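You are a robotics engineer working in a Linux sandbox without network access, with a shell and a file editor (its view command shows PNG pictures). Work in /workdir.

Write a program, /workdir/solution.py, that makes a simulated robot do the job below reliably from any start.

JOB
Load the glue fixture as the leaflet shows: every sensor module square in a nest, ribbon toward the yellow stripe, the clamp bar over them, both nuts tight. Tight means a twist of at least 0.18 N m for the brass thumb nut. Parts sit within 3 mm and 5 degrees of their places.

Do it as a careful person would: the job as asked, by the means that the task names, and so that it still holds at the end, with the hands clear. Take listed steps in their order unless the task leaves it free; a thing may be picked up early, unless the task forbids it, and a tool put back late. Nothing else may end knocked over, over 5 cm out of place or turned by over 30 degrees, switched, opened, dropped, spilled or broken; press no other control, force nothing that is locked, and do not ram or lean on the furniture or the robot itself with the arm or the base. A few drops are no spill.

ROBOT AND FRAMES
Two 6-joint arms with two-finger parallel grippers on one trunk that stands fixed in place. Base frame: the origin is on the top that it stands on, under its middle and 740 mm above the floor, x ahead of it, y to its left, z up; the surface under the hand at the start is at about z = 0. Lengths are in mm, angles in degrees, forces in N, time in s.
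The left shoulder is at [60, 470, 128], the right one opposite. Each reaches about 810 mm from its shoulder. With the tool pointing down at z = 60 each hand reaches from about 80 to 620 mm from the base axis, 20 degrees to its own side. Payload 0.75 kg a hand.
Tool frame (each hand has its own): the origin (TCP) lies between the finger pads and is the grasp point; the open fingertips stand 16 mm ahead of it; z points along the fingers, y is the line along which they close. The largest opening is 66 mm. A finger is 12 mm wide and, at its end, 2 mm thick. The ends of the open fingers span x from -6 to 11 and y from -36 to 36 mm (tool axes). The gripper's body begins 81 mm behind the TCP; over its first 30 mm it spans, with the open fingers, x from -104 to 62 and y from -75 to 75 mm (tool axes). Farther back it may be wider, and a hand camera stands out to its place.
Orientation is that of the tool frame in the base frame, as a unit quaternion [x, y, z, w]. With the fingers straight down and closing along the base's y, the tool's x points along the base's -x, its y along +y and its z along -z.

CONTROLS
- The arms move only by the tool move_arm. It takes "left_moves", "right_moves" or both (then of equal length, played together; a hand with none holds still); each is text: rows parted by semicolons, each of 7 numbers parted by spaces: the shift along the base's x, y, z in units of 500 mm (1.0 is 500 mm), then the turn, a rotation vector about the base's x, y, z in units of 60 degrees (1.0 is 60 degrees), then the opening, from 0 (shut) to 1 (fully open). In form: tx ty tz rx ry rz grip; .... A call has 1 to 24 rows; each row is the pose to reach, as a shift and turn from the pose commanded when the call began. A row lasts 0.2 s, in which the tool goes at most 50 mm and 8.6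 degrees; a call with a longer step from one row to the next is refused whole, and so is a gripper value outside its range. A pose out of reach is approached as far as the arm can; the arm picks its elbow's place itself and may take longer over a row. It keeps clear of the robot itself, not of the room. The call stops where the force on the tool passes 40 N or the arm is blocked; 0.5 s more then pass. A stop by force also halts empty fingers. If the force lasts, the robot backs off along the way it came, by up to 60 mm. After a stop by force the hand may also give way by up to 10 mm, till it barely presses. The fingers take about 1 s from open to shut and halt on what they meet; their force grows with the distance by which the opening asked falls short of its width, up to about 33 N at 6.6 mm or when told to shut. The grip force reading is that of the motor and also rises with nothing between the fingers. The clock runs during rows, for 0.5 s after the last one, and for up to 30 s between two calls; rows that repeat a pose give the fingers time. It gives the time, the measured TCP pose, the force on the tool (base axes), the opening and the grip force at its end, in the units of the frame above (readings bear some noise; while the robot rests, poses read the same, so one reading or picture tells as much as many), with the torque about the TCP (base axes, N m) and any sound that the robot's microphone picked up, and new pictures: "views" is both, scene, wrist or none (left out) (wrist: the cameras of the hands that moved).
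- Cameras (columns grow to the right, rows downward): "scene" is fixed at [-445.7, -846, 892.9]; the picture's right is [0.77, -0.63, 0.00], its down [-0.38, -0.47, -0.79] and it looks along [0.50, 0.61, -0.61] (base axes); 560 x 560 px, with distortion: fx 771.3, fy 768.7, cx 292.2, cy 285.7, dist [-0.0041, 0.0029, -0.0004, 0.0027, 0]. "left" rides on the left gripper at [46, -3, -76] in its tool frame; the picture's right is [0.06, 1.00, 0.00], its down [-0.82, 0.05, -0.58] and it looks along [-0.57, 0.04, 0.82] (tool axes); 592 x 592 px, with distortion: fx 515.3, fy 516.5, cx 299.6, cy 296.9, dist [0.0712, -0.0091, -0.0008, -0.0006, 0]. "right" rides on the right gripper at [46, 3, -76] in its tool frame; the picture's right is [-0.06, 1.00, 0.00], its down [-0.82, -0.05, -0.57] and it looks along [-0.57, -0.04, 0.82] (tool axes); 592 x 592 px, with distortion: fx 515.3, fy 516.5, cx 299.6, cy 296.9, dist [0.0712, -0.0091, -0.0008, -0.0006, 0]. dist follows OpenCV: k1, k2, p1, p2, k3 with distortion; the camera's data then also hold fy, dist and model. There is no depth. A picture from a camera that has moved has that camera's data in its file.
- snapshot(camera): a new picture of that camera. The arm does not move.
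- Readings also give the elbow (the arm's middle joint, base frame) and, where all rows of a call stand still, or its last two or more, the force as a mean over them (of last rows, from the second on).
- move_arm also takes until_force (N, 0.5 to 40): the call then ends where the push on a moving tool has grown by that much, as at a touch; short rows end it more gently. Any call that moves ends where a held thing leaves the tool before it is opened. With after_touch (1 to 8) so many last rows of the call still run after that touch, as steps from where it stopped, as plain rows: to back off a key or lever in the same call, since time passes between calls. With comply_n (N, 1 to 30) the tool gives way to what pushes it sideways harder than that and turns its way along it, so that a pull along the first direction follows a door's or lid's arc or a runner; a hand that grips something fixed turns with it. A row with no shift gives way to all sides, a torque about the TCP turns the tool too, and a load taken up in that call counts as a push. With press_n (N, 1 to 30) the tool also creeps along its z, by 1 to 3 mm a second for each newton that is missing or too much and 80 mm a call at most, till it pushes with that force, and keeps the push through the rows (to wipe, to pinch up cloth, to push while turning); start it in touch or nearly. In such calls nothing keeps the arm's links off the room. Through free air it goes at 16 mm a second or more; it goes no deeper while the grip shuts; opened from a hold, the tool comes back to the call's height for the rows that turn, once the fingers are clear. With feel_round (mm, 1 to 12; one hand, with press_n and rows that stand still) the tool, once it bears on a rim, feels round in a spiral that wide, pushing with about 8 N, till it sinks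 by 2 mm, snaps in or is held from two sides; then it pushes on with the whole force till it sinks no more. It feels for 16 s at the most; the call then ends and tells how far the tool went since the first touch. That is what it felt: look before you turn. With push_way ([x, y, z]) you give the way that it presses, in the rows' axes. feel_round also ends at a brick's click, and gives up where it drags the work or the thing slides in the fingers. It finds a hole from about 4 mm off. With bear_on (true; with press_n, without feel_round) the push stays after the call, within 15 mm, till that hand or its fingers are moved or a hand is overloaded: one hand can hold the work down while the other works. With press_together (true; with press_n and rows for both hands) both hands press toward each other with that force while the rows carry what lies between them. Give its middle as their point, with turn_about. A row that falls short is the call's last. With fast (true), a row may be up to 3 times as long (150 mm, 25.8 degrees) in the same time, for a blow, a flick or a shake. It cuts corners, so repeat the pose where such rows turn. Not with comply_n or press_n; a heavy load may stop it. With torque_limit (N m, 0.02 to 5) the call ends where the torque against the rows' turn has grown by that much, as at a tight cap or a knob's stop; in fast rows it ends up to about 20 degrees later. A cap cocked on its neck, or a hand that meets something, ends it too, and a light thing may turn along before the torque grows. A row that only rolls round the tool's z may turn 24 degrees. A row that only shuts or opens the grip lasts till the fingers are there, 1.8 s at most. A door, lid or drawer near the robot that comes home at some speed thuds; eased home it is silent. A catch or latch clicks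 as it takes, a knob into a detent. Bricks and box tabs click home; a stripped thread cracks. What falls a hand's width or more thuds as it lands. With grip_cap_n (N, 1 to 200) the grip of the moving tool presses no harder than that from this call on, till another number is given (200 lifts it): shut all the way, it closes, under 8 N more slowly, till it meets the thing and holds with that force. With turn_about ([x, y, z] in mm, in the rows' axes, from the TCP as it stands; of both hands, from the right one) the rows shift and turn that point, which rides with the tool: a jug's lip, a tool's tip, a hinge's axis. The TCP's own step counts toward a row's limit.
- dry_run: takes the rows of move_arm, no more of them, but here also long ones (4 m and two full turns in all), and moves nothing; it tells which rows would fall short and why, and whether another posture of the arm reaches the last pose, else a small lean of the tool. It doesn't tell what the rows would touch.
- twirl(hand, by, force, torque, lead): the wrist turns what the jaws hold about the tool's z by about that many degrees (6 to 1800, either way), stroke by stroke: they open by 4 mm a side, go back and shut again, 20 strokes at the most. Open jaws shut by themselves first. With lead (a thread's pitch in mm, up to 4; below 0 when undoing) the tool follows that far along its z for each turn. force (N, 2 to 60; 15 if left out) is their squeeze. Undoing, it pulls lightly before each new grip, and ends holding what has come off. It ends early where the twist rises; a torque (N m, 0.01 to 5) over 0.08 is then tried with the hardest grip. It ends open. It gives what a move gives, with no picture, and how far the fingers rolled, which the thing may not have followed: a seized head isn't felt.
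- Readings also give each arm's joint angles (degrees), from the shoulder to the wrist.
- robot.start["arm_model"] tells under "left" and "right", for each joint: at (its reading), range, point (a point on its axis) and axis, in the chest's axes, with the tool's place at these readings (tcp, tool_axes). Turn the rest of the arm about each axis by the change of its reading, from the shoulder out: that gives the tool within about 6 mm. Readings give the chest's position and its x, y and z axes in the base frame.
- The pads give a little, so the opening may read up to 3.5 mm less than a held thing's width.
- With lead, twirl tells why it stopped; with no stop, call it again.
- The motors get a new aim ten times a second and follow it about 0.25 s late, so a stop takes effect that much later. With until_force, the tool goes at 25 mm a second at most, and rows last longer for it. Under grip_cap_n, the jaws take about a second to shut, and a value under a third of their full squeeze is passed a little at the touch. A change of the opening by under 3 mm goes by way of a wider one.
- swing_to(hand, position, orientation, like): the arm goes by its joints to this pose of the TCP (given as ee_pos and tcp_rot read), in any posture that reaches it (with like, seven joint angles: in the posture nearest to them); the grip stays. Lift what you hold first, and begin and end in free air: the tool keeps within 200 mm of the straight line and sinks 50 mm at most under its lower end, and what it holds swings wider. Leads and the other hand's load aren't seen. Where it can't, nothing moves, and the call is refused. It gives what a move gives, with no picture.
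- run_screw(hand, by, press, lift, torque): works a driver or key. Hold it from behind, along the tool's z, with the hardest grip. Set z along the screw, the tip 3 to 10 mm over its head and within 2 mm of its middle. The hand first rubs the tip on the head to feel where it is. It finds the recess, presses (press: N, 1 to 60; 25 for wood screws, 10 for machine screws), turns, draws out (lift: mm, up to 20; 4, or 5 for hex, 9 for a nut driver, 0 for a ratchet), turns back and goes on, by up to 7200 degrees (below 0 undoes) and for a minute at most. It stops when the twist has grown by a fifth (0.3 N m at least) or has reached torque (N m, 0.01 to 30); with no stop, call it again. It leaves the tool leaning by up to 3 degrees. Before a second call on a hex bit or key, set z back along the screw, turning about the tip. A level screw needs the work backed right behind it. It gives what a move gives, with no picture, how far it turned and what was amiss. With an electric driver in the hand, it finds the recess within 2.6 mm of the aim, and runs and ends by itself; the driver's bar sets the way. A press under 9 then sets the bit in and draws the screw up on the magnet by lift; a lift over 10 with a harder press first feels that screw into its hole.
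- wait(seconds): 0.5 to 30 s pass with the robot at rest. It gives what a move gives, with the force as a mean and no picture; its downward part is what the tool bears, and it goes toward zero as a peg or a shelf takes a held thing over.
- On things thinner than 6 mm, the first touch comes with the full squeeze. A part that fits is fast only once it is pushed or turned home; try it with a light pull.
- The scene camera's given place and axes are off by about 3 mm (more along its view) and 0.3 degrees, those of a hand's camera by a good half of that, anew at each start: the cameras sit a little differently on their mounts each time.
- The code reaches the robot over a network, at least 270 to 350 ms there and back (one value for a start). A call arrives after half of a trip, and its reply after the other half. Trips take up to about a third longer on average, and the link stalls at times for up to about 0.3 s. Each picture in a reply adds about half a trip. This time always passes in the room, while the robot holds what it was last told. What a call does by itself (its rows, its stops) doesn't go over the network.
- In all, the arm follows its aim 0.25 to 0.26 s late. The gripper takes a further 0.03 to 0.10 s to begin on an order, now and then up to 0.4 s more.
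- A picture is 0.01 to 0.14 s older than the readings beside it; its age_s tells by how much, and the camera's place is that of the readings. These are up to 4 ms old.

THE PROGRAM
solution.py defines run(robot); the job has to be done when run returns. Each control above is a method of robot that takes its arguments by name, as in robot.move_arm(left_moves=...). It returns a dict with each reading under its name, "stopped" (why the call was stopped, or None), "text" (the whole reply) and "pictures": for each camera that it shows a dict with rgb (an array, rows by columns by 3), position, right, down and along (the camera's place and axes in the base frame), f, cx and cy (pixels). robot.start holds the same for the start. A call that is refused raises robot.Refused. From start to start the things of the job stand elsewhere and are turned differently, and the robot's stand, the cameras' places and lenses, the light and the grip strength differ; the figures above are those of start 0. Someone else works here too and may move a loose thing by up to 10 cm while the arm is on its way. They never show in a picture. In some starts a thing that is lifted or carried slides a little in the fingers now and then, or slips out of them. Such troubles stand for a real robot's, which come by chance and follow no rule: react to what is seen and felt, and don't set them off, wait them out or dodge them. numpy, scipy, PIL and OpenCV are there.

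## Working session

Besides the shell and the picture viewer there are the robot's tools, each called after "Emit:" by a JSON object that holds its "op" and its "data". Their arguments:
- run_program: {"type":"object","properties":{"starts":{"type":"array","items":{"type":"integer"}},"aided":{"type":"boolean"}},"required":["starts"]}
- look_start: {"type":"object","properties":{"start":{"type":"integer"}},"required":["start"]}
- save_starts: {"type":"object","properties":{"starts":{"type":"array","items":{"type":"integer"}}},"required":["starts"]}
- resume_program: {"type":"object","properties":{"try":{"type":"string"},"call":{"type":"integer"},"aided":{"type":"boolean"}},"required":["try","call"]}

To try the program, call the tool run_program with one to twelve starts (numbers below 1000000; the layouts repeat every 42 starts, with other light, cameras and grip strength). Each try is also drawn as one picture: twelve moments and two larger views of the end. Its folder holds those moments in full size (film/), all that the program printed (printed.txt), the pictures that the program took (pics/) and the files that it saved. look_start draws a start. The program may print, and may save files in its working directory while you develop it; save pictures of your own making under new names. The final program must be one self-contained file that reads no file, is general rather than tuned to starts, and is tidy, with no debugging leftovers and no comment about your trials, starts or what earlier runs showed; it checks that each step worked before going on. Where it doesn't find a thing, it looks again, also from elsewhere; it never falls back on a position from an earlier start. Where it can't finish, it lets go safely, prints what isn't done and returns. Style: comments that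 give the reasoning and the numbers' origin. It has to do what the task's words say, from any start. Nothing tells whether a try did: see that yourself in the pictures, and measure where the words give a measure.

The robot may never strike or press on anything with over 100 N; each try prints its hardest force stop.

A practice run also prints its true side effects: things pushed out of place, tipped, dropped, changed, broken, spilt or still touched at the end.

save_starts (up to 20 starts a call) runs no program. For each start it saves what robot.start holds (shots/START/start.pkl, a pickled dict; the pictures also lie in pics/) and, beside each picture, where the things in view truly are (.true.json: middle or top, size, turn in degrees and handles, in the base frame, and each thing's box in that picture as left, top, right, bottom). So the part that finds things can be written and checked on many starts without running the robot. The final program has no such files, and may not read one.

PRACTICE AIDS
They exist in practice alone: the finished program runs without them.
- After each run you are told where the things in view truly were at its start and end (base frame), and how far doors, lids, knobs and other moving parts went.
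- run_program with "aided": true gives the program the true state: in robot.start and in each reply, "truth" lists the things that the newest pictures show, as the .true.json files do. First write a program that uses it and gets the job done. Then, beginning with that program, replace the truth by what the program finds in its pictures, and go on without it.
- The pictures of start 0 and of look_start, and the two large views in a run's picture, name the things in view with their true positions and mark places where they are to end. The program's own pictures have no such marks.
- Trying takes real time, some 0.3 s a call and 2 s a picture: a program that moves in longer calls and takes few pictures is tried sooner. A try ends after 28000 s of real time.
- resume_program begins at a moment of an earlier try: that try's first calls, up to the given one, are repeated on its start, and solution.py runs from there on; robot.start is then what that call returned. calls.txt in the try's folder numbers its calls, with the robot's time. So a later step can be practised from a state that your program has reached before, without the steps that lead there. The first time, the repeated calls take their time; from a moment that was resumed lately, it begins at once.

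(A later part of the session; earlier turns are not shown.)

```bash
cd /workdir && cat src/30_fitting.py src/35_kinematics.py src/40_arm.py
```

```text
# ---------------------------------------------------------------- fitting a shape to a picture


class Outline:
    """The points where a shape at pose T (in the camera) should show a change of colour in the picture."""

    def __init__(self, picture, shape, T, others=(), spacing=4.0):
        e, eye = shape.edges, np.r_[inv(T)[:3, 3], 1]
        e = e[(e[:, 6:10] @ eye > 0) != (e[:, 10:14] @ eye > 0)]  # one face seen, the other not
        a, b = apply(T, e[:, :3]), apply(T, e[:, 3:6])
        length = np.linalg.norm(unit(a) - unit(b), axis=1) * picture.f
        count = np.where(length > 1, np.ceil(length / spacing), 0).astype(int)
        ids = np.repeat(np.arange(len(e)), count)
        share = (np.arange(len(ids)) - np.repeat(np.cumsum(count) - count, count) + 0.5) / count[ids]
        e = e[ids]
        points = e[:, :3] + share[:, None] * (e[:, 3:6] - e[:, :3])
        seen = apply(T, points)
        keep = (seen[:, 2] > 20) & picture.inside(picture.project(seen), 3)
        e, points, seen = e[keep], points[keep], seen[keep]
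        pixels, piece = picture.project(seen), e[:, 14].astype(int)
        along = unit(picture.project(apply(T, points + 0.1 * unit(e[:, 3:6] - e[:, :3]))) - pixels)
        normal = np.c_[along[:, 1], -along[:, 0]]
        middle = picture.project(apply(T, points + 0.1 * unit(shape.spheres[piece, :3] - points)))
        normal *= -np.sign(((middle - pixels) * normal).sum(1))[:, None]  # outward from the piece
        keep = np.zeros(len(points), bool)
        contrast = np.zeros((len(points), 3))
        if len(points):
            # Keep a point only if its piece is in sight just inside it and something else shows just outside.
            rays = picture.rays(np.vstack([pixels - 1.2 * normal, pixels + 1.2 * normal]))
            inner, outer = cast([(shape, T), *others], rays)[1].reshape(2, -1)
            depth = cast([(shape, T), *others], picture.rays(pixels + 0.3 * normal))[0]
            contrast = picture.palette[outer] - picture.palette[inner]
            keep = ((inner == shape.material[piece]) & (depth > np.linalg.norm(seen, axis=1) - 0.8)
                    & (np.linalg.norm(contrast, axis=1) > 0.25))
        self.points, self.pixels, self.normal = points[keep], pixels[keep], normal[keep]
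        self.contrast, self.piece = contrast[keep], piece[keep]

    def __len__(self):
        return len(self.points)

    def response(self, picture, steps):
        """How well the picture shows each point's change of colour at these steps along its normal (about 0 to 1)."""
        along = np.c_[self.normal[:, 1], -self.normal[:, 0]]
        places = self.pixels[:, None] + self.normal[:, None] * np.r_[steps[0] - 1, steps, steps[-1] + 1][:, None]
        colour = sum(picture.sample(places + k * along[:, None]) for k in (-1, 0, 1)) / 3
        level = cv2.blur(colour, (7, 1)) + 8
        change = colour[:, 2:] - colour[:, :-2]
        way = unit(self.contrast)[:, None]
        relative = change / level[:, 1:-1]
        fitting = (relative * way).sum(2)
        fitting -= 0.5 * np.linalg.norm(relative - fitting[..., None] * way, axis=2)
        # The peak's place is read from the plain change, which unlike the relative one is not drawn to the dark side.
        return fitting / (0.5 * np.linalg.norm(self.contrast, axis=1)[:, None]), (change * way).sum(2)

    def search(self, picture, reach):
        """The offset along each normal to the best matching edge, and that match's weight."""
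        steps = np.arange(-reach - 1, reach + 2.0)
        match, change = self.response(picture, steps)
        peak = (change[:, 1:-1] >= change[:, :-2]) & (change[:, 1:-1] > change[:, 2:])
        worth = np.clip(match[:, 1:-1], 0, 0.7) * peak * np.exp(-0.5 * (steps[1:-1] / (0.8 * reach)) ** 2)
        rows, k = np.arange(len(self)), worth.argmax(1) + 1
        before, at, after = change[rows, k - 1], change[rows, k], change[rows, k + 1]
        offset = steps[k] + np.clip(0.5 * (before - after) / np.minimum(before - 2 * at + after, -1e-6), -0.5, 0.5)
        return offset, np.clip((match[rows, k] - 0.08) / 0.35, 0, 1) * (worth.max(1) > 0)


class Fit:
    """A fitted pose T in the camera, the share of the outline found there, and the pose's covariance."""

    def __init__(self, T, share=0.0, count=0, covariance=None):
        self.T, self.share, self.count = T, share, count
        self.covariance = np.eye(6) * 1e4 if covariance is None else covariance


def fit(picture, shape, T, others=(), prior=None, spread=(30, 30, 30, 10, 10, 10), reaches=(10, 7, 5, 3, 3, 2)):
    """Moves a shape from T till its outline lies on the picture's edges.

    `spread` tells how far (mm, degrees, in the shape's own axes) it may lie from the pose `prior`.
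    """
    prior = T if prior is None else prior
    pull = np.diag(1 / np.square(np.array(spread, float)))
    for reach in reaches:
        line = Outline(picture, shape, T, others)
        if len(line) < 12:
            return Fit(T)
        offset, weight = line.search(picture, reach)
        goal = ((line.pixels + line.normal * offset[:, None]) * line.normal).sum(1)

        def across(U):
            return (picture.project(apply(U, line.points)) * line.normal).sum(1)

        for scale in (reach, 0.6 * reach, 0.4 * reach):
            now = across(T)
            J = np.stack([across(T @ pose(d[:3], d[3:])) - now for d in 0.01 * np.eye(6)], 1) / 0.01
            miss = goal - now
            # Neighbouring points err alike, so each counts as a measurement good to 1.5 px only.
            w = weight / (1 + (miss / max(scale, 0.8)) ** 2) ** 2 / 1.5 ** 2
            away = inv(prior) @ T
            information = J.T @ (J * w[:, None]) + pull
            step = np.linalg.solve(information, J.T @ (w * miss) - pull @ np.r_[away[:3, 3], turn_of(away)])
            T = T @ pose(step[:3], step[3:])
    found = (weight > 0.25) & (np.abs(goal - across(T)) < 1.5)
    return Fit(T, found.mean(), int(found.sum()), np.linalg.inv(information))


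# ---------------------------------------------------------------- kinematics
# Joints: waist, shoulder, elbow, forearm roll, wrist pitch, wrist roll. Lengths and ranges are those of
# robot.start["arm_model"]. `side` is +1 for the left arm and -1 for the right, its mirror image.
SHOULDER = np.array([60.0, 470.0, 128.0])
UPPER_ARM, FOREARM, HAND = (59.55, 0.0, 300.0), 300.0, 200.0
JOINT_LOW = np.array([-175, -104, 2, -175, -105, -175.0])
JOINT_HIGH = np.array([175, 70, 178, 175, 126, 175.0])
DOWN = pose(turn=(0, 180, 0))  # fingers down, closing along y, the camera on the -x side
FLANGE = pose(turn=(0, 90, 0))  # from the wrist's axes to the tool's


def about(axis, angle, shift=(0, 0, 0)):
    c, s = np.cos(np.radians(angle)), np.sin(np.radians(angle))
    i, j = (axis + 1) % 3, (axis + 2) % 3
    T = np.eye(4)
    T[i, i], T[i, j], T[j, i], T[j, j] = c, -s, s, c
    T[:3, 3] = shift
    return T


def elbow_frame(side, q):
    return about(2, -side * q[0], SHOULDER * (1, side, 1)) @ about(1, q[1]) @ about(1, q[2] - 90, UPPER_ARM)


def forward(side, q):
    wrist = about(0, -side * q[3], (FOREARM, 0, 0)) @ about(1, q[4]) @ about(0, -side * q[5])
    return elbow_frame(side, q) @ wrist @ about(1, 90, (HAND, 0, 0))


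def inverse(side, T):
    """The joint angles (elbow up, wrist bent down) for a tool pose, or None where the arm is too short."""
    x, y, z = T[:3, 3] - HAND * T[:3, 2] - SHOULDER * (1, side, 1)
    upper, bend = norm(UPPER_ARM), np.degrees(np.arctan2(UPPER_ARM[0], UPPER_ARM[2]))
    cosine = (x * x + y * y + z * z - upper ** 2 - FOREARM ** 2) / (2 * upper * FOREARM)
    if abs(cosine) >= 1:
        return None
    fold = np.arccos(cosine)
    lean = np.arctan2(np.hypot(x, y), z) - np.arctan2(FOREARM * np.sin(fold), upper + FOREARM * cosine)
    q = [-side * np.degrees(np.arctan2(y, x)), np.degrees(lean) - bend, np.degrees(fold) + bend]
    R = elbow_frame(side, q)[:3, :3].T @ T[:3, :3] @ FLANGE[:3, :3].T
    a, b, c = np.degrees([np.arctan2(R[1, 0], -R[2, 0]), np.arccos(np.clip(R[0, 0], -1, 1)),
                          np.arctan2(R[0, 1], R[0, 2])])
    return np.array(q + [-side * a, b, -side * c])


def difference(A, B):
    """Shift and turn, in base axes, from pose B to pose A."""
    return np.r_[A[:3, 3] - B[:3, 3], turn_of(A @ inv(B))]


def jacobian(side, q, frame=np.eye(4)):
    """How a frame on the tool shifts and turns per degree of each joint."""
    here = forward(side, q) @ frame
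    return np.stack([difference(forward(side, q + step) @ frame, here) / 0.01 for step in 0.01 * np.eye(6)], 1)


def reach(side, T, margin=6.0):
    """As inverse, but None also where a joint would come within `margin` degrees of its end or the elbow of straight."""
    q = inverse(side, T)
    fine = q is not None and (q > JOINT_LOW + margin).all() and (q < JOINT_HIGH - margin).all()
    return q if fine and q[2] > 22 + 2 * margin and q[4] > 5 else None


# ---------------------------------------------------------------- arms
FULL_OPENING = 66.0
# Friction leaves each joint this many degrees behind its command (half the dead band, measured with small steps).
FRICTION = np.array([0.18, 0.7, 0.35, 0.12, 0.08, 0.12])
ROW_SHIFT, ROW_TURN = 36.0, 6.5  # three quarters of what a row may do
SLOW = 0.06  # the pace of fine moves, 2 mm a row: a jerk would scatter the joints over their dead bands


class Trouble(Exception):
    """A step did not work; the caller looks again and tries anew."""


def rows_between(A, B):
    d = difference(B, A)
    return max(norm(d[:3]) / ROW_SHIFT, norm(d[3:]) / ROW_TURN)


def subdivided(path, step):
    """The joint angles along a path after its first point, no joint changing by more than `step` at a time."""
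    return [a + t * (b - a) for a, b in zip(path, path[1:])
            for t in np.linspace(0, 1, int(np.abs(b - a).max() / step) + 2)[1:]]


class Arm:
    """One arm. `joints` and `tool` tell where it truly is: its readings plus the offsets found with the camera."""

    def __init__(self, robot, name):
        self.robot, self.name, self.side = robot, name, 1 if name == "left" else -1
        self.offsets = np.zeros(6)
        self.lead = np.zeros(6)  # how far the command stands ahead of the joints, their sag left aside
        self.push = np.zeros(6)  # the part of that lead which presses on something
        self.opening = FULL_OPENING
        self.load = None  # the thing in the fingers, with its pose in the tool's frame
        self.bench = np.array(COLOURS["table"], float)
        self.note(robot.start)
        # The camera sits a little differently on its mount than it is given, so find the fingers in its picture.
        picture = Picture(robot.start["pictures"][name])
        given = inv(forward(self.side, self.read)) @ picture.pose
        fingers = fit(picture, finger_shape(self.width), inv(given), spread=(2, 2, 2, 0.2, 0.2, 0.2),
                      reaches=(25, 15, 8, 4, 3, 2))
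        self.mount = inv(fingers.T) if fingers.share > 0.4 else given

    def note(self, reply):
        # The third of the seven angles is a dummy. They are rounded to 0.1 degree; the tool's place is finer.
        q = np.delete(reply[self.name + "_joint angles"], 2)
        rest = reply[self.name + "_ee_pos"] - forward(self.side, q)[:3, 3]
        self.read, self.width = q + np.linalg.pinv(jacobian(self.side, q)[:3]) @ rest, reply[self.name + "_width"]
        return reply

    @property
    def joints(self):
        return self.read + self.offsets

    @property
    def tool(self):
        return forward(self.side, self.joints)

    @property
    def aim(self):
        """Where the tool would go if what it presses on gave way."""
        return forward(self.side, self.joints + self.push)

    def send(self, commands, **options):
        """Plays joint commands (as read, the lead included) as rows, which count from the last command."""
        origin = forward(self.side, self.read + self.lead)
        rows = [np.r_[difference(forward(self.side, q), origin) / np.repeat((500, 60), 3), self.opening / FULL_OPENING]
                for q in commands]
        text = ";".join(" ".join(f"{v:.5f}" for v in row) for row in rows)
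        reply = self.note(self.robot.move_arm(**{self.name + "_moves": text}, **options))
        self.lead = commands[-1] - self.read
        if reply["stopped"] or "out of reach" in reply["text"]:
            self.lead, self.push = np.zeros((2, 6))
            raise Trouble(f"the {self.name} arm was stopped ({reply['stopped'] or 'out of reach'})")
        return reply

    def follow(self, path, touching=False, pace=1.0):
        """Moves through true joint angles, each joint's command leading by its friction.

        In free air what remains of the lead beyond the friction is sag and is forgotten, so that the next move
        corrects it; in touch it is the push and is kept.
        """
        commands, last, lead = [self.read + self.lead], self.joints + self.push, self.lead - self.push
        for q in subdivided([last, *path], 2.0):
            moving = np.abs(q - last) > 0.06
            lead, last = np.where(moving, np.sign(q - last) * FRICTION, lead), np.where(moving, q, last)
            commands.append(q - self.offsets + lead)
        poses = [forward(self.side, q) for q in commands]
        length = np.cumsum([0] + [rows_between(a, b) + 1e-6 for a, b in zip(poses, poses[1:])]) / pace
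        # Start and end gently: a row covers a third of the usual way, the next two thirds.
        count = int(np.ceil(length[-1] + 2 * min(length[-1], 1)))
        steps = np.minimum(np.minimum(np.arange(1, count + 1), np.arange(count, 0, -1)), 3)
        marks = np.cumsum(steps) / steps.sum() * length[-1]
        commands = np.array([np.interp(marks, length, column) for column in np.transpose(commands)]).T
        for part in np.array_split(commands, np.ceil(count / 22)):
            self.send(part)
        self.push = (path[-1] - self.joints) * touching
        self.lead = self.push + np.clip(self.lead - self.push, -FRICTION, FRICTION)

    def line(self, T):
        """The joint angles along the straight way to a tool pose."""
        here = self.aim
        d = difference(T, here)
        count = int(3 * rows_between(here, T)) + 1
        path = [reach(self.side, pose(here[:3, 3] + t * d[:3], t * d[3:]) @ pose(turn=turn_of(here)), 0)
                for t in np.arange(1, count + 1) / count]
        if any(q is None for q in path):
            raise Trouble(f"the {self.name} arm cannot go straight to {T[:3, 3].round()}")
        return path

    def move(self, T, **options):
        self.follow(self.line(T), **options)

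    def settle(self, T):
        """Comes to a pose from above, so that the shoulder, which has by far the most friction, need not turn back."""
        miss = difference(T, self.tool)
        if norm(miss[:2]) > 3 or norm(miss[3:]) > 2 or not -10 < miss[2] < 1.5:
            self.move(moved(T, z=10), pace=0.5)
            self.move(moved(T, z=4), pace=SLOW)
        for _ in range(3):
            sink = self.tool[2, 3] - T[2, 3]
            if sink > 0.8:
                self.move(moved(self.tool, z=0.3 - sink), pace=SLOW)
        self.nudge(T)

    def nudge(self, T, touching=False):
        """Takes out a small miss sideways and in yaw with the wrist alone; the waist slips in steps of over 1 mm."""
        tips, wanted = pose((0, 0, TIP_Z)), [0, 1, 5]
        for _ in range(1 if touching else 4):
            miss = difference(T @ tips, self.tool @ tips)[wanted]
            if norm(miss * (1, 1, 2)) < 0.35:
                break
            step = np.linalg.solve(jacobian(self.side, self.joints, tips)[wanted, 3:], miss)
            self.follow([self.joints + self.push + np.r_[0, 0, 0, step]], touching, SLOW / 2)

    def hold(self, **options):
        """One row that stands still."""
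        before = self.read
        reply = self.send([self.read + self.lead], **options)
        self.push = (self.push + before - self.read) * self.push.any()
        return reply

    def set_opening(self, opening):
        self.opening = float(np.clip(opening, 0, FULL_OPENING))
        self.hold()

    def look(self):
        return View(self, self.hold(views="wrist")["pictures"][self.name])
```

```bash
cd /workdir && cat src/45_views.py src/50_scene.py
```

```text
# ---------------------------------------------------------------- finding things by their colours
LIGHT, DARK, YELLOW, BLUE, GREEN = range(5)


def ramp(x, zero, one):
    return np.clip((x - zero) / (one - zero), 0, 1)


class View(Picture):
    """A hand camera's picture. Its place follows the arm's offsets, also those found after it was taken."""

    def __init__(self, arm, data):
        super().__init__(data)
        self.arm, self.read = arm, arm.read
        self.fingers = (finger_shape(arm.width), inv(arm.mount))
        # The green bench top gives the white balance. Its excess of green is the same in warm and in cold light.
        r, g, b = np.moveaxis(np.log(self.image + 4), 2, 0)
        bench = (np.abs(2 * g - r - b - 0.39) < 0.13) & (np.abs(r - b) < 0.45) & (g > np.log(60))
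        if bench.mean() > 0.08:
            arm.bench = np.median(self.image[bench], axis=0)
        r, g, b = np.moveaxis(np.log(self.image * (COLOURS["table"] / arm.bench) + 4), 2, 0)
        level = np.exp((r + g + b) / 3) / np.mean(COLOURS["table"])
        yellow, blue = ramp(r - b, 0.15, 0.35) * ramp(level, 0.35, 0.5), ramp(b - r, 0.3, 0.45)
        dark = ramp(level, 0.85, 0.65) * np.maximum(ramp(g - r, 0.2, 0.12), ramp(level, 0.55, 0.4))
        green = ramp(g - r, 0.1, 0.18) * (1 - blue) * (1 - dark)
        light = ramp(level, 0.75, 0.95) * (1 - np.maximum(np.maximum(yellow, blue), green))
        self.kinds = np.dstack([light, dark * (1 - yellow) * (1 - blue), yellow, blue, green]).astype(np.float32)
        grid = np.stack(np.meshgrid(np.arange(2, self.width, 4), np.arange(2, self.height, 4)), -1)
        covered = np.isfinite(cast([self.fingers], self.rays(grid))[0]).reshape(grid.shape[:2])
        covered = cv2.dilate(covered.astype(np.uint8), np.ones((3, 3)))
        self.clear = 1 - cv2.resize(covered, (self.width, self.height)).astype(np.float32)

    def hues(self):
        """This view with its hues stressed over its brightness, which misleads where brass glints or a shadow falls."""
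        def stressed(colours):
            logs = np.log(colours + 6)
            return 2 * logs - 1.55 * logs.mean(-1, keepdims=True) + 2.5

        view = copy.copy(self)
        view.image = np.exp(stressed(self.image * (COLOURS["table"] / self.arm.bench))).astype(np.float32)
        view.palette = stressed(np.exp(self.palette))
        return view

    def camera_at(self, offsets):
        return forward(self.arm.side, self.read + offsets) @ self.arm.mount

    @property
    def camera(self):
        return self.camera_at(self.arm.offsets)

    def pixels(self, points):
        return self.project(apply(inv(self.camera), points))

    def shows(self, points):
        """Which of these points are inside the picture and not behind a finger."""
        pixels = self.pixels(points)
        return self.inside(pixels) & (self.sample(pixels[None], self.clear)[0] > 0.5)

    def from_above(self, corner, size, cell, z):
        """The kinds of colour and the visible part of a level patch at height z, as maps indexed [x, y]."""
        x, y = np.meshgrid(*(corner[k] + cell * np.arange(size[k]) for k in (0, 1)), indexing="ij")
        pixels = self.pixels(np.dstack([x, y, np.full_like(x, z)]))
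        seen = self.sample(pixels, self.clear) * self.inside(pixels).astype(np.float32)
        return np.dstack([self.sample(pixels, self.kinds[..., k].copy()) * seen for k in range(5)]), seen


def rect(x, y, half_x, half_y, middle_x=0):
    return (np.abs(x - middle_x) < half_x) & (np.abs(y) < half_y)


# A pattern lists regions of a thing's top view as (kind of colour, whether it should be there, region).
def fixture_pattern(x, y):
    return [(LIGHT, True, rect(x, y, 46, 136) & ~rect(x, y, 38, 101, 12)), (DARK, True, rect(x, y, 24, 99)),
            (YELLOW, True, rect(x, y, 8, 99, 37)), (LIGHT, False, rect(x, y, 62, 152) & ~rect(x, y, 51, 141))]


def module_pattern(x, y):
    lens = np.hypot(x, y) < 8
    return [(LIGHT, True, rect(x, y, 16, 10) & ~lens), (DARK, True, lens),
            (LIGHT, False, rect(x, y, 24, 18) & ~rect(x, y, 18, 12))]


def bar_pattern(x, y):
    return [(DARK, True, rect(x, y, 22, 129) & ~rect(x, y, 16, 100, 9)), (YELLOW, True, rect(x, y, 3, 100, 20.3)),
            (DARK, False, rect(x, y, 36, 143) & ~rect(x, y, 27, 134))]


def nut_pattern(x, y):
    r = np.hypot(x, y)
    return [(YELLOW, True, (r > 4) & (r < 12)), (YELLOW, False, (r > 17) & (r < 22))]


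def tray_pattern(x, y):
    return [(BLUE, True, rect(x, y, 43, 98)), (BLUE, False, rect(x, y, 58, 113) & ~rect(x, y, 47, 102))]


def leaflet_pattern(x, y):
    """Only the foot of the card, since its upper part lies elsewhere in each view."""
    return [(LIGHT, True, rect(x, y, 15, 205, 17)), (GREEN, True, rect(x, y, 15, 205, -17)),
            (GREEN, True, rect(x, y, 12, 240, 10) & (np.abs(y) > 214))]


class Kind:
    """A kind of thing: its shape and its pattern, which lies at height `top` and is sought on a grid of `cell` mm."""

    def __init__(self, name, shape, pattern=None, top=0, cell=5, yaws=()):
        self.name, self.shape, self.top, self.cell, self.yaws = name, shape, top, cell, yaws
        self.radius = np.hypot(*shape.corners[:, :2].T).max()
        self.low, self.high = shape.corners.min(0), shape.corners.max(0)
        line = cell * np.arange(-(self.radius + 20) // cell + 1, (self.radius + 20) // cell + 1)
        x, y = np.meshgrid(line, line, indexing="ij")
        self.masks = [[(kind, there, (mask / mask.sum()).astype(np.float32))
                       for kind, there, mask in pattern(x * c + y * s, y * c - x * s)]
                      for c, s in zip(np.cos(np.radians(yaws)), np.sin(np.radians(yaws)))]

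    def spot(self, views, z=0.0, near=None, within=None, most=6, least=0.1):
        """The best matches of the pattern for a thing standing at height z, as (score, pose), best first."""
        corners = np.vstack([view.on_plane([(u, v) for u in (0, view.width) for v in (0, view.height)], z, view.camera)
                             for view in views])[:, :2]
        low, high = np.clip((corners.min(0) - self.radius / 2, corners.max(0) + self.radius / 2), *BENCH)
        if near is not None:
            low, high = np.clip((near[:2] - within - self.radius - 15, near[:2] + within + self.radius + 15), low, high)
        size = ((high - low) // self.cell).astype(int) + 1
        kinds, seen = map(sum, zip(*(view.from_above(low, size, self.cell, z + self.top) for view in views)))
        kinds, seen = kinds / np.maximum(seen, 1e-3)[..., None], np.minimum(seen, 1)
        scores = []
        for regions in self.masks:
            # What no view shows counts as a poor match, but not as a contradiction.
            scores.append(np.prod([0.3 + cv2.filter2D(((kinds[..., kind] if there else 1 - kinds[..., kind]) - 0.3) * seen,
                                                      -1, mask, borderType=cv2.BORDER_CONSTANT)
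                                   for kind, there, mask in regions], axis=0))
        best, yaw = np.max(scores, axis=0), self.yaws[np.argmax(scores, axis=0)]
        found = []
        while len(found) < most and best.max() > least:
            i, j = np.unravel_index(best.argmax(), best.shape)
            place = low + self.cell * np.array([i, j])
            if near is None or norm(place - near[:2]) < within:
                found.append((best[i, j], flat(*place, z, yaw[i, j])))
            cv2.circle(best, (int(j), int(i)), int(max(20, self.radius / 2) / self.cell), 0, -1)
        return found


BENCH = np.array([[-150.0, -750.0], [650.0, 750.0]])  # all that a hand can reach
FIXTURE = Kind("fixture", fixture_shape(), fixture_pattern, 14, 5, np.arange(0, 360, 5))
MODULE = Kind("sensor module", module_shape(), module_pattern, 12, 2, np.arange(0, 180, 15))
BAR = Kind("clamp bar", bar_shape(), bar_pattern, 8, 3, np.arange(0, 360, 3))
NUT = Kind("thumb nut", nut_shape(), nut_pattern, 13, 2, np.zeros(1))
TRAY = Kind("tray", Shape([("tray", box(-45, 45, -100, 100, 0, 8))]), tray_pattern, 8, 3, np.arange(0, 180, 3))
LEAFLET = Kind("leaflet", leaflet_shape(), leaflet_pattern, 0, 4, np.arange(-90, 90, 2))
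STAND = Kind("robot's stand", stand_shape())

# How much each kind of colour (light, dark, yellow, blue, green) speaks for a material of the module.
EVIDENCE = np.zeros((len(COLOURS) + 1, 5), np.float32)
EVIDENCE[[MATERIAL[name] for name in ("housing", "lens", "board", "plug")]] = [
    (1, -0.3, -1, -1, -1), (-0.7, 0.7, 0, -1, -1), (-0.7, 0.2, 0, -1, 0.3), (0, 0, 0, 4, 0)]


def align_module(view, poses, slide=12, half=34):
    """Draws a module as this view would show it in each pose, slides it to match, and returns the poses, best first."""
    middle, z = poses[0][:2, 3], poses[0][2, 3] + MODULE.top
    kinds, _ = view.from_above(middle - half - slide, [2 * (half + slide) + 1] * 2, 1, z)
    x, y = np.meshgrid(*(m + np.arange(-half, half + 1) for m in middle), indexing="ij")
    eye = inv(view.camera)
    rays = unit(apply(eye, np.c_[x.ravel(), y.ravel(), np.full(x.size, z)]))
    found = []
    for T in poses:
        piece = MODULE.shape.cast(eye @ T, rays)[1].reshape(x.shape)
        drawn = EVIDENCE[np.where(piece < 0, -1, MODULE.shape.material[piece])]
        score = sum(cv2.matchTemplate(kinds[..., k].copy(), drawn[..., k].copy(), cv2.TM_CCORR) for k in range(5))
        shift = np.array(np.unravel_index(score.argmax(), score.shape)) - slide
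        found.append((score.max() / drawn.max(2).sum(), pose((*shift, 0)) @ T))
    return sorted(found, key=lambda match: -match[0])


# ---------------------------------------------------------------- what lies where


class Thing:
    """A thing at pose T. `count` tells on how many outline points that rests; `placed`, that it is where it belongs."""

    def __init__(self, kind, T, count=0):
        self.kind, self.T, self.count, self.placed = kind, T, count, False

    @property
    def place(self):
        return self.T[:3, 3]


class Calibration:
    """A Kalman filter for both arms' joint offsets and the fixture's x, y and yaw, fed with sights of the fixture.

    The offsets drift with the posture and the load, so the newest sight rules where the hand is working.
    """

    def __init__(self, arms, fixture):
        self.arms, self.fixture = arms, fixture
        self.covariance = np.diag(np.r_[np.full(12, 2.0), 100, 100, 20] ** 2)
        self.postures = {}

    def update(self, view, seen):
        arm, k = view.arm, 6 * self.arms.index(view.arm)
        own = slice(k, k + 6)
        travel = norm((view.read - self.postures.get(arm, view.read))[:5])
        self.postures[arm] = view.read
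        self.covariance[own, own] += np.eye(6) * (0.06 ** 2 + (0.004 * travel) ** 2)
        prior = np.r_[self.arms[0].offsets, self.arms[1].offsets, self.fixture.place[:2], yaw_of(self.fixture.T)]
        noise = seen.covariance + np.diag(np.repeat((0.15, 0.05), 3) ** 2)

        def miss(x):
            away = inv(view.camera_at(x[own]) @ seen.T) @ flat(x[12], x[13], 0, x[14])
            return np.r_[away[:3, 3], turn_of(away)]

        x = prior
        for _ in range(3):
            H = np.stack([miss(x + d) - miss(x) for d in 0.01 * np.eye(15)], 1) / 0.01
            gain = self.covariance @ H.T @ np.linalg.inv(H @ self.covariance @ H.T + noise)
            x = prior - gain @ (miss(x) + H @ (prior - x))
        self.covariance -= gain @ H @ self.covariance
        self.arms[0].offsets, self.arms[1].offsets, self.fixture.T = x[:6], x[6:12], flat(x[12], x[13], 0, x[14])


def level(T):
    return flat(*T[:3, 3], yaw_of(T))


# A fit counts as a sight of the thing from this share and number of outline points on. Look-alikes (a nest's rim,
# the trunk's foot, a bar that is matched one window off) stay below.
CONVINCING = {FIXTURE: (0.6, 150), MODULE: (0.5, 25), BAR: (0.62, 100), NUT: (0.8, 18)}


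def convincing(kind, seen):
    return seen.share > CONVINCING[kind][0] and seen.count >= CONVINCING[kind][1]


class Scene:
    """What is known of the bench: the fixture, the leaflet, the tray and the parts that are not in a hand."""

    def __init__(self, arms):
        self.arms, self.things = arms, [Thing(STAND, np.eye(4))]
        self.fixture = self.calibration = None

    def all(self, kind):
        return [thing for thing in self.things if thing.kind is kind]

    def loose(self, kind):
        return [thing for thing in self.all(kind) if not thing.placed]

    def on_fixture(self, point):
        x, y, _ = apply(inv(self.fixture.T), point)
        return abs(x) < 44 and abs(y) < 134

    def behind(self, view, leave_out=()):
        """The fingers, their load and the known things near the line of sight, as shapes in the camera."""
        eye, load = inv(view.camera), view.arm.load
        shapes = [(thing.kind.shape, eye @ thing.T) for thing in self.things
                  if thing not in leave_out and thing.kind is not STAND and view.inside(view.pixels(thing.place), -900)]
        if load and load not in leave_out:
            shapes.append((load.kind.shape, inv(view.arm.mount) @ load.T))
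        return shapes + [view.fingers]

    def measure(self, view, kind, guesses, spread, leave_out=(), rough=6.0):
        """The best fit from these poses, which may be `rough` mm off."""
        picture, others, eye = view.hues() if kind in (BAR, NUT) else view, self.behind(view, leave_out), inv(view.camera)
        first = np.clip(rough * view.f / norm((eye @ guesses[0])[:3, 3]), 5, 24)
        reaches = np.geomspace(first, 2, 6).round().astype(int)
        fits = [fit(picture, kind.shape, eye @ T, others, spread=spread, reaches=reaches) for T in guesses]
        return max(fits, key=lambda f: f.share * np.sqrt(f.count))

    def find_fixture(self, views):
        """Finds the fixture in views whose cameras may still be some centimetres off, and calibrates the arms by it."""
        sights = [(view, self.measure(view, FIXTURE, [T], (30, 30, 30, 10, 10, 10), [self.fixture], 12))
                  for view in views for _, T in FIXTURE.spot([view], most=1, least=0.04)]
        for view, seen in sorted(sights, key=lambda sight: -sight[1].count):
            if seen.share > 0.75 and seen.count > 300:
                if self.fixture is None:
                    self.fixture = Thing(FIXTURE, level(view.camera @ seen.T))
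                    self.calibration = Calibration(self.arms, self.fixture)
                    self.things.append(self.fixture)
                if abs(yaw_of(inv(self.fixture.T) @ view.camera @ seen.T)) < 20:
                    self.calibrate(view, seen)

    def calibrate(self, view, seen):
        before = self.fixture.T
        self.calibration.update(view, seen)
        for thing in self.things:
            if thing.placed:
                thing.T = self.fixture.T @ inv(before) @ thing.T

    def locate_hand(self, view):
        """Sets the arm's offsets by the fixture, and tells whether this view shows enough of it."""
        seen = self.measure(view, FIXTURE, [self.fixture.T], (8, 8, 8, 3, 3, 3), [self.fixture], 4)
        if convincing(FIXTURE, seen):
            self.calibrate(view, seen)
        return convincing(FIXTURE, seen)

    def find_bystanders(self, views):
        """The leaflet and the tray only have to be kept clear of, so their rough places will do."""
        for kind in (LEAFLET, TRAY):
            for _, T in kind.spot(views, most=1, least=0.3):
                self.things = [thing for thing in self.things if thing.kind is not kind] + [Thing(kind, T)]

    def hidden(self, view, point, kinds=(LEAFLET, STAND)):
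        """Whether the line of sight to a point meets a thing of these kinds."""
        eye = inv(view.camera)
        shapes = [(thing.kind.shape, eye @ thing.T) for thing in self.things if thing.kind in kinds]
        return np.isfinite(cast(shapes, unit(apply(eye, [point])))[0][0])

    def fit_part(self, view, kind, T, leave_out):
        """The part that lies near pose T as this view shows it, or None."""
        guesses, tilt = [T], 10 if self.on_fixture(T[:3, 3]) else 2
        if kind is MODULE:
            # From afar a module is little more than a grey box, so its ribbon's end is told by trying both.
            matches = align_module(view, [level(T) @ flat(0, 0, 0, yaw) for yaw in range(0, 360, 10)])
            if matches[0][0] < 0.4:
                return None
            guesses = [matches[0][1], next(U for _, U in matches if abs(yaw_of(inv(U) @ matches[0][1])) > 120)]
        spread = (20, 20, 5, tilt, tilt, 0.01 if kind is NUT else 20)
        seen = self.measure(view, kind, guesses, spread, leave_out, 3 if kind is MODULE else 6)
        seen = self.measure(view, kind, [view.camera @ seen.T], spread, leave_out, 2)
        part = Thing(kind, view.camera @ seen.T, seen.count)
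        return part if convincing(kind, seen) and tilt_of(part.T) < 8 + 1.5 * tilt else None

    def detect(self, view, kind, near=None, within=None):
        """Adds the loose parts of this kind that the view shows, or betters the places of those already known."""
        eye = view.camera[:3, 3]
        for _, T in kind.spot([view], near=near, within=within, most=2 if kind is BAR else 6):
            # The pattern was sought at table height; along the same line of sight it may lie on the fixture.
            top = T[:3, 3] + (0, 0, kind.top)
            raised = top + (eye - top) * NEST_FLOOR / (eye - top)[2]
            if self.on_fixture(raised):
                T[:3, 3] = raised - (0, 0, kind.top - 2)
            same = self.at(kind, T)
            # Parts printed on the leaflet do not count.
            if self.hidden(view, top) or any(thing.placed for thing in same):
                continue
            part = self.fit_part(view, kind, T, same)
            same = self.at(kind, part.T) if part else []
            if part and all(part.count > thing.count and not thing.placed for thing in same):
                self.things = [thing for thing in self.things if thing not in same] + [part]

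    def at(self, kind, T):
        """The known parts that a part at pose T would be the same as: two of them cannot lie that close."""
        return [thing for thing in self.all(kind) if norm((thing.place - T[:3, 3])[:2]) < min(kind.radius + 8, 90)]

    def gaps(self, balls, leave_out=(), limit=30.0):
        """The distance from these balls to each thing; that to the bystanders less the doubt about their places."""
        doubt = {LEAFLET: 12, TRAY: 2}
        return np.array([limit] + [thing.kind.shape.gap(thing.T, balls, limit + doubt.get(thing.kind, 0))
                                   - doubt.get(thing.kind, 0) for thing in self.things if thing not in leave_out])
```

```bash
cd /workdir && cat src/60_planning.py src/70_handling.py
```

```text
# ---------------------------------------------------------------- planning
CARRY = 66.0  # the fingertips' height on the way: what they hold clears the studs (44) and an askew module (47)


def tips_of(T):
    return apply(T, (TIP_X, 0, TIP_Z))


def raised(T, height=CARRY):
    return moved(T, z=max(height - tips_of(T)[2], 0))


class Grasp:
    """A way to grip a part across `width`: T is the tool's pose in the part's frame. Leaning lengthens the reach.

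    The tips are `height` over the part's underside: a module's must end above its nest's rim (4.3 mm), and a nut's
    must reach below its disc (5 mm). A nut sits on the wrist's axis, to be spun; the others between the tips' middles.
    """

    def __init__(self, kind, turn, lean, width, height, cost=0):
        self.lean, self.width, self.cost = lean, width, cost + abs(lean) / 6
        tips = pose((0 if kind is NUT else -TIP_X, 0, -TIP_Z))
        self.T = flat(0, 0, height + 0.06 * abs(lean), turn) @ pose(turn=(0, lean, 0)) @ DOWN @ tips


LEANS = (0, 12, -12, 24, -24)
GRASPS = {
    MODULE: [Grasp(MODULE, turn, lean, width, 6.2, cost) for lean in LEANS
             for turn, width, cost in ((0, 20.3, 0), (180, 20.3, 0), (90, 32.5, 2), (-90, 32.5, 2))],
    BAR: [Grasp(BAR, turn, lean, 45.8, 2.5) for lean in LEANS for turn in (90, -90)],
    NUT: [Grasp(NUT, turn, lean, 25.5, 2.8) for lean in LEANS[:3] for turn in range(0, 360, 30)],
}


def body_balls(kind):
    """Points that fill a part's bounding box, as balls."""
    lines = [np.linspace(a, b, int((b - a) / 9) + 2) for a, b in zip(kind.low, kind.high)]
    return np.stack(np.meshgrid(*lines, 0), -1).reshape(-1, 4)


def carried(T, balls):
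    return np.c_[apply(T, balls[:, :3]), balls[:, 3]]


class Planner:
    """Chooses hands, grips and ways that the arms can reach and that keep clear of everything known."""

    def __init__(self, scene):
        self.scene = scene

    def gaps(self, arm, q, balls, leave_out=()):
        """The distances from the forearm and from balls that ride with the tool to each thing."""
        forearm = np.array([(x, 0, 0, 36) for x in (150, 200, 250)])
        balls = np.vstack([carried(forward(arm.side, q), balls), carried(elbow_frame(arm.side, q), forearm)])
        return self.scene.gaps(balls, leave_out)

    def strain(self, arm, poses, balls, leave_out=()):
        """What it costs to work in these tool poses: more with little room, a stretched elbow or a wrist near its end."""
        postures = [reach(arm.side, T) for T in poses]
        if any(q is None for q in postures):
            return np.inf
        gaps = np.min([self.gaps(arm, q, balls, leave_out) for q in postures], axis=0)
        stretch = max(ramp(q[2], 62, 34) * 5 + ramp(abs(q[5]), 150, 169) * 3 for q in postures)
        return np.inf if gaps.min() < 0.3 else stretch + (12 / (gaps + 2) - 12 / 32).sum()

    def access(self, arm, part, T, grasp):
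        """The (strain, opening) for gripping a part, or letting it go, where it lies at pose T."""
        if part.kind is NUT and grasp.lean and T[2, 3] > COLLAR_TOP:
            return np.inf, 0  # a leaning hand cannot spin it
        tool = T @ grasp.T
        best = (np.inf, 0)
        for room, cost in ((18, 0), (8, 3)):
            if best[0] > cost + 2:
                strain = self.strain(arm, [tool, raised(tool)], hand_balls(grasp.width + room), [part])
                best = min(best, (strain + cost + grasp.cost / 2, grasp.width + room))
        return best

    def options(self, part, T):
        """The strain of each arm with each grasp."""
        return np.array([[self.access(arm, part, T, grasp)[0] for grasp in GRASPS[part.kind]] for arm in self.scene.arms])

    def direct(self, part, starts, ends):
        """The best (cost, arm, grasp) from the options at the start and at the end."""
        grasps = GRASPS[part.kind]
        if part.kind is NUT:  # it is round, so the hand may arrive turned any way
            leans = np.array([grasp.lean for grasp in grasps])
            ends = np.transpose([ends[:, leans == lean].min(1) for lean in leans])
        hand, k = np.unravel_index((starts + ends).argmin(), starts.shape)
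        return (starts + ends)[hand, k], self.scene.arms[hand], grasps[k]

    def free_spots(self, part, places):
        """Poses on the table at these places where the part would lie well clear of all else, with their costs."""
        yaws = (0,) if part.kind is NUT else (0, 180, 30, 210, -30, 150, 60, 240, -60, 120, 90, -90)
        spots = [flat(x, y, 0, yaw_of(self.scene.fixture.T) + yaw) for x, y in places for yaw in yaws]
        balls = body_balls(part.kind)
        gaps = [self.scene.gaps(carried(T, balls[balls[:, 2] == 0]), [part]).min() for T in spots]
        return [((30 - gap) / 5, T) for gap, T in zip(gaps, spots) if gap > 12]

    def transfer(self, part, goal):
        """The next move toward a goal as (cost, arm, grasp, where to): there, or to a spot where a hand can take it anew."""
        starts, ends = self.options(part, part.T), self.options(part, goal)
        best = (*self.direct(part, starts, ends), goal)
        relay = 8  # the cost of setting down and picking up once more
        if best[0] > relay + 4 and np.isfinite(starts).any() and np.isfinite(ends).any():
            # Both hands reach a band along the middle of the bench.
            spots = self.free_spots(part, [(x, y) for x in range(90, 400, 30) for y in range(-90, 91, 30)])
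            spots.sort(key=lambda spot: spot[0] + np.hypot(spot[1][0, 3] - 60, abs(spot[1][1, 3]) + 470) / 20)
            for k, (cost, T) in enumerate(spots):
                if k > 12 and np.isfinite(best[0]) or k > 80:
                    break
                between = self.options(part, T)
                first, second = self.direct(part, starts, between), self.direct(part, between, ends)
                total = relay + cost + first[0] + second[0]
                if total < best[0]:
                    best = (total, *first[1:], T)
        return best

    def route(self, arm, T):
        """Joint angles from where the arm is to a tool pose, drawing the hand in and up as far as things require."""
        start, goal = arm.joints, reach(arm.side, T, 0)
        if goal is None:
            raise Trouble(f"the {arm.name} arm does not reach {T[:3, 3].round()}")
        balls = hand_balls(arm.width)[::-1]
        if arm.load:
            balls = np.vstack([balls, carried(arm.load.T, body_balls(arm.load.kind))])
        needed = np.minimum(np.minimum(self.gaps(arm, start, balls), self.gaps(arm, goal, balls)) - 2, 10)

        def drawn(q, radius, rise):
            U = forward(arm.side, q)
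            out = (U[:3, 3] - SHOULDER * (1, arm.side, 1)) * (1, 1, 0)
            return reach(arm.side, moved(U, *(unit(out) * (np.clip(norm(out), *radius) - norm(out)) + (0, 0, rise))), 0)

        def sweep(a, b):
            """The joints move evenly, but the height is held to its straight course."""
            heights = forward(arm.side, a)[2, 3], forward(arm.side, b)[2, 3]
            path = subdivided([a, b], 4.0)
            poses = [forward(arm.side, q) for q in path]
            return [reach(arm.side, moved(U, z=np.interp(k + 1, (0, len(path)), heights) - U[2, 3]), 0)
                    for k, U in enumerate(poses)]

        for rise in (0, 40, 100, 200):
            for radius in ((0, 999), (230, 450), (270, 380), (300, 300)):
                corners = [start, drawn(start, radius, rise), drawn(goal, radius, rise), goal]
                if any(q is None for q in corners):
                    continue
                path = [q for a, b in zip(corners, corners[1:]) for q in sweep(a, b)]
                if all(q is not None and (self.gaps(arm, q, balls) > needed).all() for q in path):
                    return path
        raise Trouble(f"the {arm.name} arm finds no clear way to {T[:3, 3].round()}")

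    def viewpoint(self, arm, point, distance, roll):
        """The best (cost, tool pose) that shows a point steeply and clear of the fingers, the wrist near this roll."""
        sight = arm.mount[:3, :3] @ unit(np.array([0, -0.2, 1]))
        balls, best = hand_balls(FULL_OPENING), (np.inf, None)
        for lean in (-22, -5, 10):
            for heading in range(0, 360, 30):
                T = flat(0, 0, 0, heading) @ pose(turn=(0, -lean, 0)) @ DOWN
                T[:3, 3] = point - T[:3, :3] @ (arm.mount[:3, 3] + distance * sight)
                cost = self.strain(arm, [T], balls) + abs(lean + 22) / 10
                if np.isfinite(cost):
                    best = min(best, (cost + abs(reach(arm.side, T)[5] - roll) / 25, T), key=lambda b: b[0])
        return best


# ---------------------------------------------------------------- handling parts


def around_shoulder(arm, bearing, radius, height, roll, lean):
    """Joint angles for a tool pose in the arm's own polar terms; a bearing of 90 points to the other arm."""
    T = flat(SHOULDER[0], SHOULDER[1] * arm.side, 0, -arm.side * bearing) @ pose((radius, 0, height), (0, -lean, 0))
    return inverse(arm.side, T @ DOWN @ flat(0, 0, 0, -arm.side * roll))


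def misfit(kind, T, goal):
    """How far a part at pose T is off its goal: sideways at its worst end, and in height at its highest end."""
    away = inv(goal) @ T
    ends = np.array({MODULE: box(-17, 17, -11, 11, 0, 0), BAR: [(0, y, 0) for y in STUD_YS], NUT: [(0, 0, 0)]}[kind])
    shifts = apply(away, ends) - ends
    return np.hypot(*shifts[:, :2].T).max(), shifts[:, 2].max()


class Worker:
    """The skills: going, looking, picking up and putting down. One arm works while the other is parked."""

    def __init__(self, robot):
        self.robot = robot
        self.arms = [Arm(robot, name) for name in ("left", "right")]
        self.scene = Scene(self.arms)
        self.planner = Planner(self.scene)

    def rise(self, arm, height=CARRY):
        if tips_of(arm.tool)[2] < height - 8:
            arm.move(raised(arm.tool, height), pace=0.5)

    def park(self, arm):
        q = around_shoulder(arm, 0, 280, 300, -60, 10)
        if np.abs(q - arm.joints).max() > 12:
            self.rise(arm)
            arm.follow(self.planner.route(arm, forward(arm.side, q)))

    def travel(self, arm, T):
        self.park(self.arms[1 - self.arms.index(arm)])
        self.rise(arm)
        arm.follow(self.planner.route(arm, T))

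    def look(self, arm):
        """Takes a picture, and measures by it how the load sits in the fingers and where the hand is."""
        view = arm.look()
        if arm.load:
            self.measure_load(view)
        view.located = self.scene.locate_hand(view)
        return view

    def measure_load(self, view):
        load, arm = view.arm.load, view.arm
        if arm.width < 12:
            raise Trouble(f"the {load.kind.name} has left the fingers")
        # The pads fix the part across them; it may slide along them and swing about the line between them.
        axes = np.abs(load.T[:3, :3].T)
        spread = np.r_[axes @ (5, 0.7, 3), axes @ (1.5, 8, 0.01 if load.kind is NUT else 1.5)]
        for rough in (1.5, 5):
            seen = self.scene.measure(view, load.kind, [arm.tool @ load.T], spread, [load], rough)
            if seen.share > 0.5:
                load.T = arm.mount @ seen.T
                return
        raise Trouble(f"the {load.kind.name} does not sit in the fingers as it should")

    def sight(self, arm, part):
        """Measures a part anew from close by. If it is no longer as planned for, it is sought and the plan dropped."""
        view = self.look(arm)
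        seen = self.scene.fit_part(view, part.kind, part.T, [part])
        if seen is None:
            self.scene.things.remove(part)
            self.scene.detect(view, part.kind)
            raise Trouble(f"the {part.kind.name} is not where it was")
        away = inv(part.T) @ seen.T
        part.T, part.count = seen.T if self.scene.on_fixture(seen.place) else level(seen.T), seen.count
        if norm(away[:2, 3]) > 25 or abs(yaw_of(away)) > 15:
            raise Trouble(f"the {part.kind.name} lies otherwise than it seemed")

    def pick(self, arm, part, grasp):
        def over():
            """The grip's pose, but with the tips just over the part's top."""
            return raised(part.T @ grasp.T, part.place[2] + part.kind.high[2] + 4)

        arm.opening = FULL_OPENING
        self.travel(arm, raised(part.T @ grasp.T, CARRY + part.place[2]))
        self.sight(arm, part)
        strain, arm.opening = self.planner.access(arm, part, part.T, grasp)
        if not np.isfinite(strain):
            raise Trouble(f"there is no room to grip the {part.kind.name} that way")
        arm.move(moved(over(), z=5), pace=0.6)
        self.sight(arm, part)
        arm.move(over(), pace=2 * SLOW)
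        arm.settle(part.T @ grasp.T)
        arm.set_opening(0)
        # The pads give, so the opening reads up to 3.5 mm less than the width.
        if not grasp.width - 4 < arm.width < grasp.width + 1.5:
            raise Trouble(f"the fingers did not shut on the {part.kind.name} as they should")
        self.scene.things.remove(part)
        held = inv(arm.tool) @ part.T
        held[1, 3] = 0  # the fingers have centred it
        arm.load = Thing(part.kind, held)
        arm.move(moved(arm.tool, z=12), pace=0.3)
        self.look(arm)

    def let_go(self, arm):
        """Opens by a few mm a side and draws the hand up. Returns the part as it is believed to lie."""
        part = Thing(arm.load.kind, arm.tool @ arm.load.T)
        arm.follow([arm.joints], pace=SLOW)  # takes the push away, so that the hand does not jump
        arm.load = None
        arm.set_opening(arm.width + 12)
        self.scene.things.append(part)
        arm.move(raised(arm.tool, part.place[2] + part.kind.high[2] + 6), pace=0.4)
        return part

    def set_down(self, arm, T):
        """Puts the load on the table at pose T."""
        self.travel(arm, raised(T @ inv(arm.load.T)))
        self.look(arm)
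        arm.move(moved(T @ inv(arm.load.T), z=14), pace=0.6)
        self.look(arm)
        tool = T @ inv(arm.load.T)
        arm.move(moved(tool, z=5), pace=SLOW)
        for depth in range(0, 15, 3):  # the table has it when the hand stops following
            arm.move(moved(tool, z=-depth), touching=True, pace=SLOW)
            if arm.tool[2, 3] - tool[2, 3] + depth > 2.5:
                break
        part = self.let_go(arm)
        part.T = level(part.T)
        self.sight(arm, part)

    def off_slot(self, arm, slot):
        """Looks, and tells how far the load is off a pose in the fixture's frame: sideways and in height."""
        if not self.look(arm).located:
            raise Trouble("the fixture does not show as it should")
        return misfit(arm.load.kind, arm.tool @ arm.load.T, self.scene.fixture.T @ slot)

    def tool_for(self, arm, slot, height=0.0):
        return self.scene.fixture.T @ moved(slot, z=height) @ inv(arm.load.T)

    def align(self, arm, slot, height, within):
        """Holds the load this high over its slot, correcting by the camera till it is `within` so many mm of it."""
        arm.move(self.tool_for(arm, slot, height + 9), pace=0.5)
        self.off_slot(arm, slot)
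        arm.move(self.tool_for(arm, slot, height + 4), pace=SLOW)
        for _ in range(4):
            arm.settle(self.tool_for(arm, slot, height))
            sideways, above = self.off_slot(arm, slot)
            if sideways < within:
                break
        return above

    def lower(self, arm, slot, above, home):
        """Lowers the load, pressing no more than 7 mm of the arm's give (some 10 N), and tells whether it got home."""
        stuck = 0
        while stuck < 4:
            step = min(above - home + 4, 7) - (arm.tool[2, 3] - arm.aim[2, 3])
            if step > 0.5:
                arm.move(moved(arm.aim, z=-step), touching=True, pace=SLOW)
            before, above = above, self.off_slot(arm, slot)[1]
            if above < home and before < home + 4:
                return True
            if above > before - 1.5:  # it rests on an edge, and the camera tells which way it has to slide
                stuck += 1
                arm.nudge(self.tool_for(arm, slot), touching=True)
        return False

    def insert(self, arm, slot, entry, within):
        """Lowers the load into a slot that begins to guide it at the height `entry`."""
        self.travel(arm, raised(self.tool_for(arm, slot, entry + 22)))
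        self.off_slot(arm, slot)
        for _ in range(4):
            if self.lower(arm, slot, self.align(arm, slot, entry + 2.5, within), 2.2):
                return
            arm.move(self.tool_for(arm, slot, entry + 22), pace=0.3)
        raise Trouble(f"the {arm.load.kind.name} does not go in")
```

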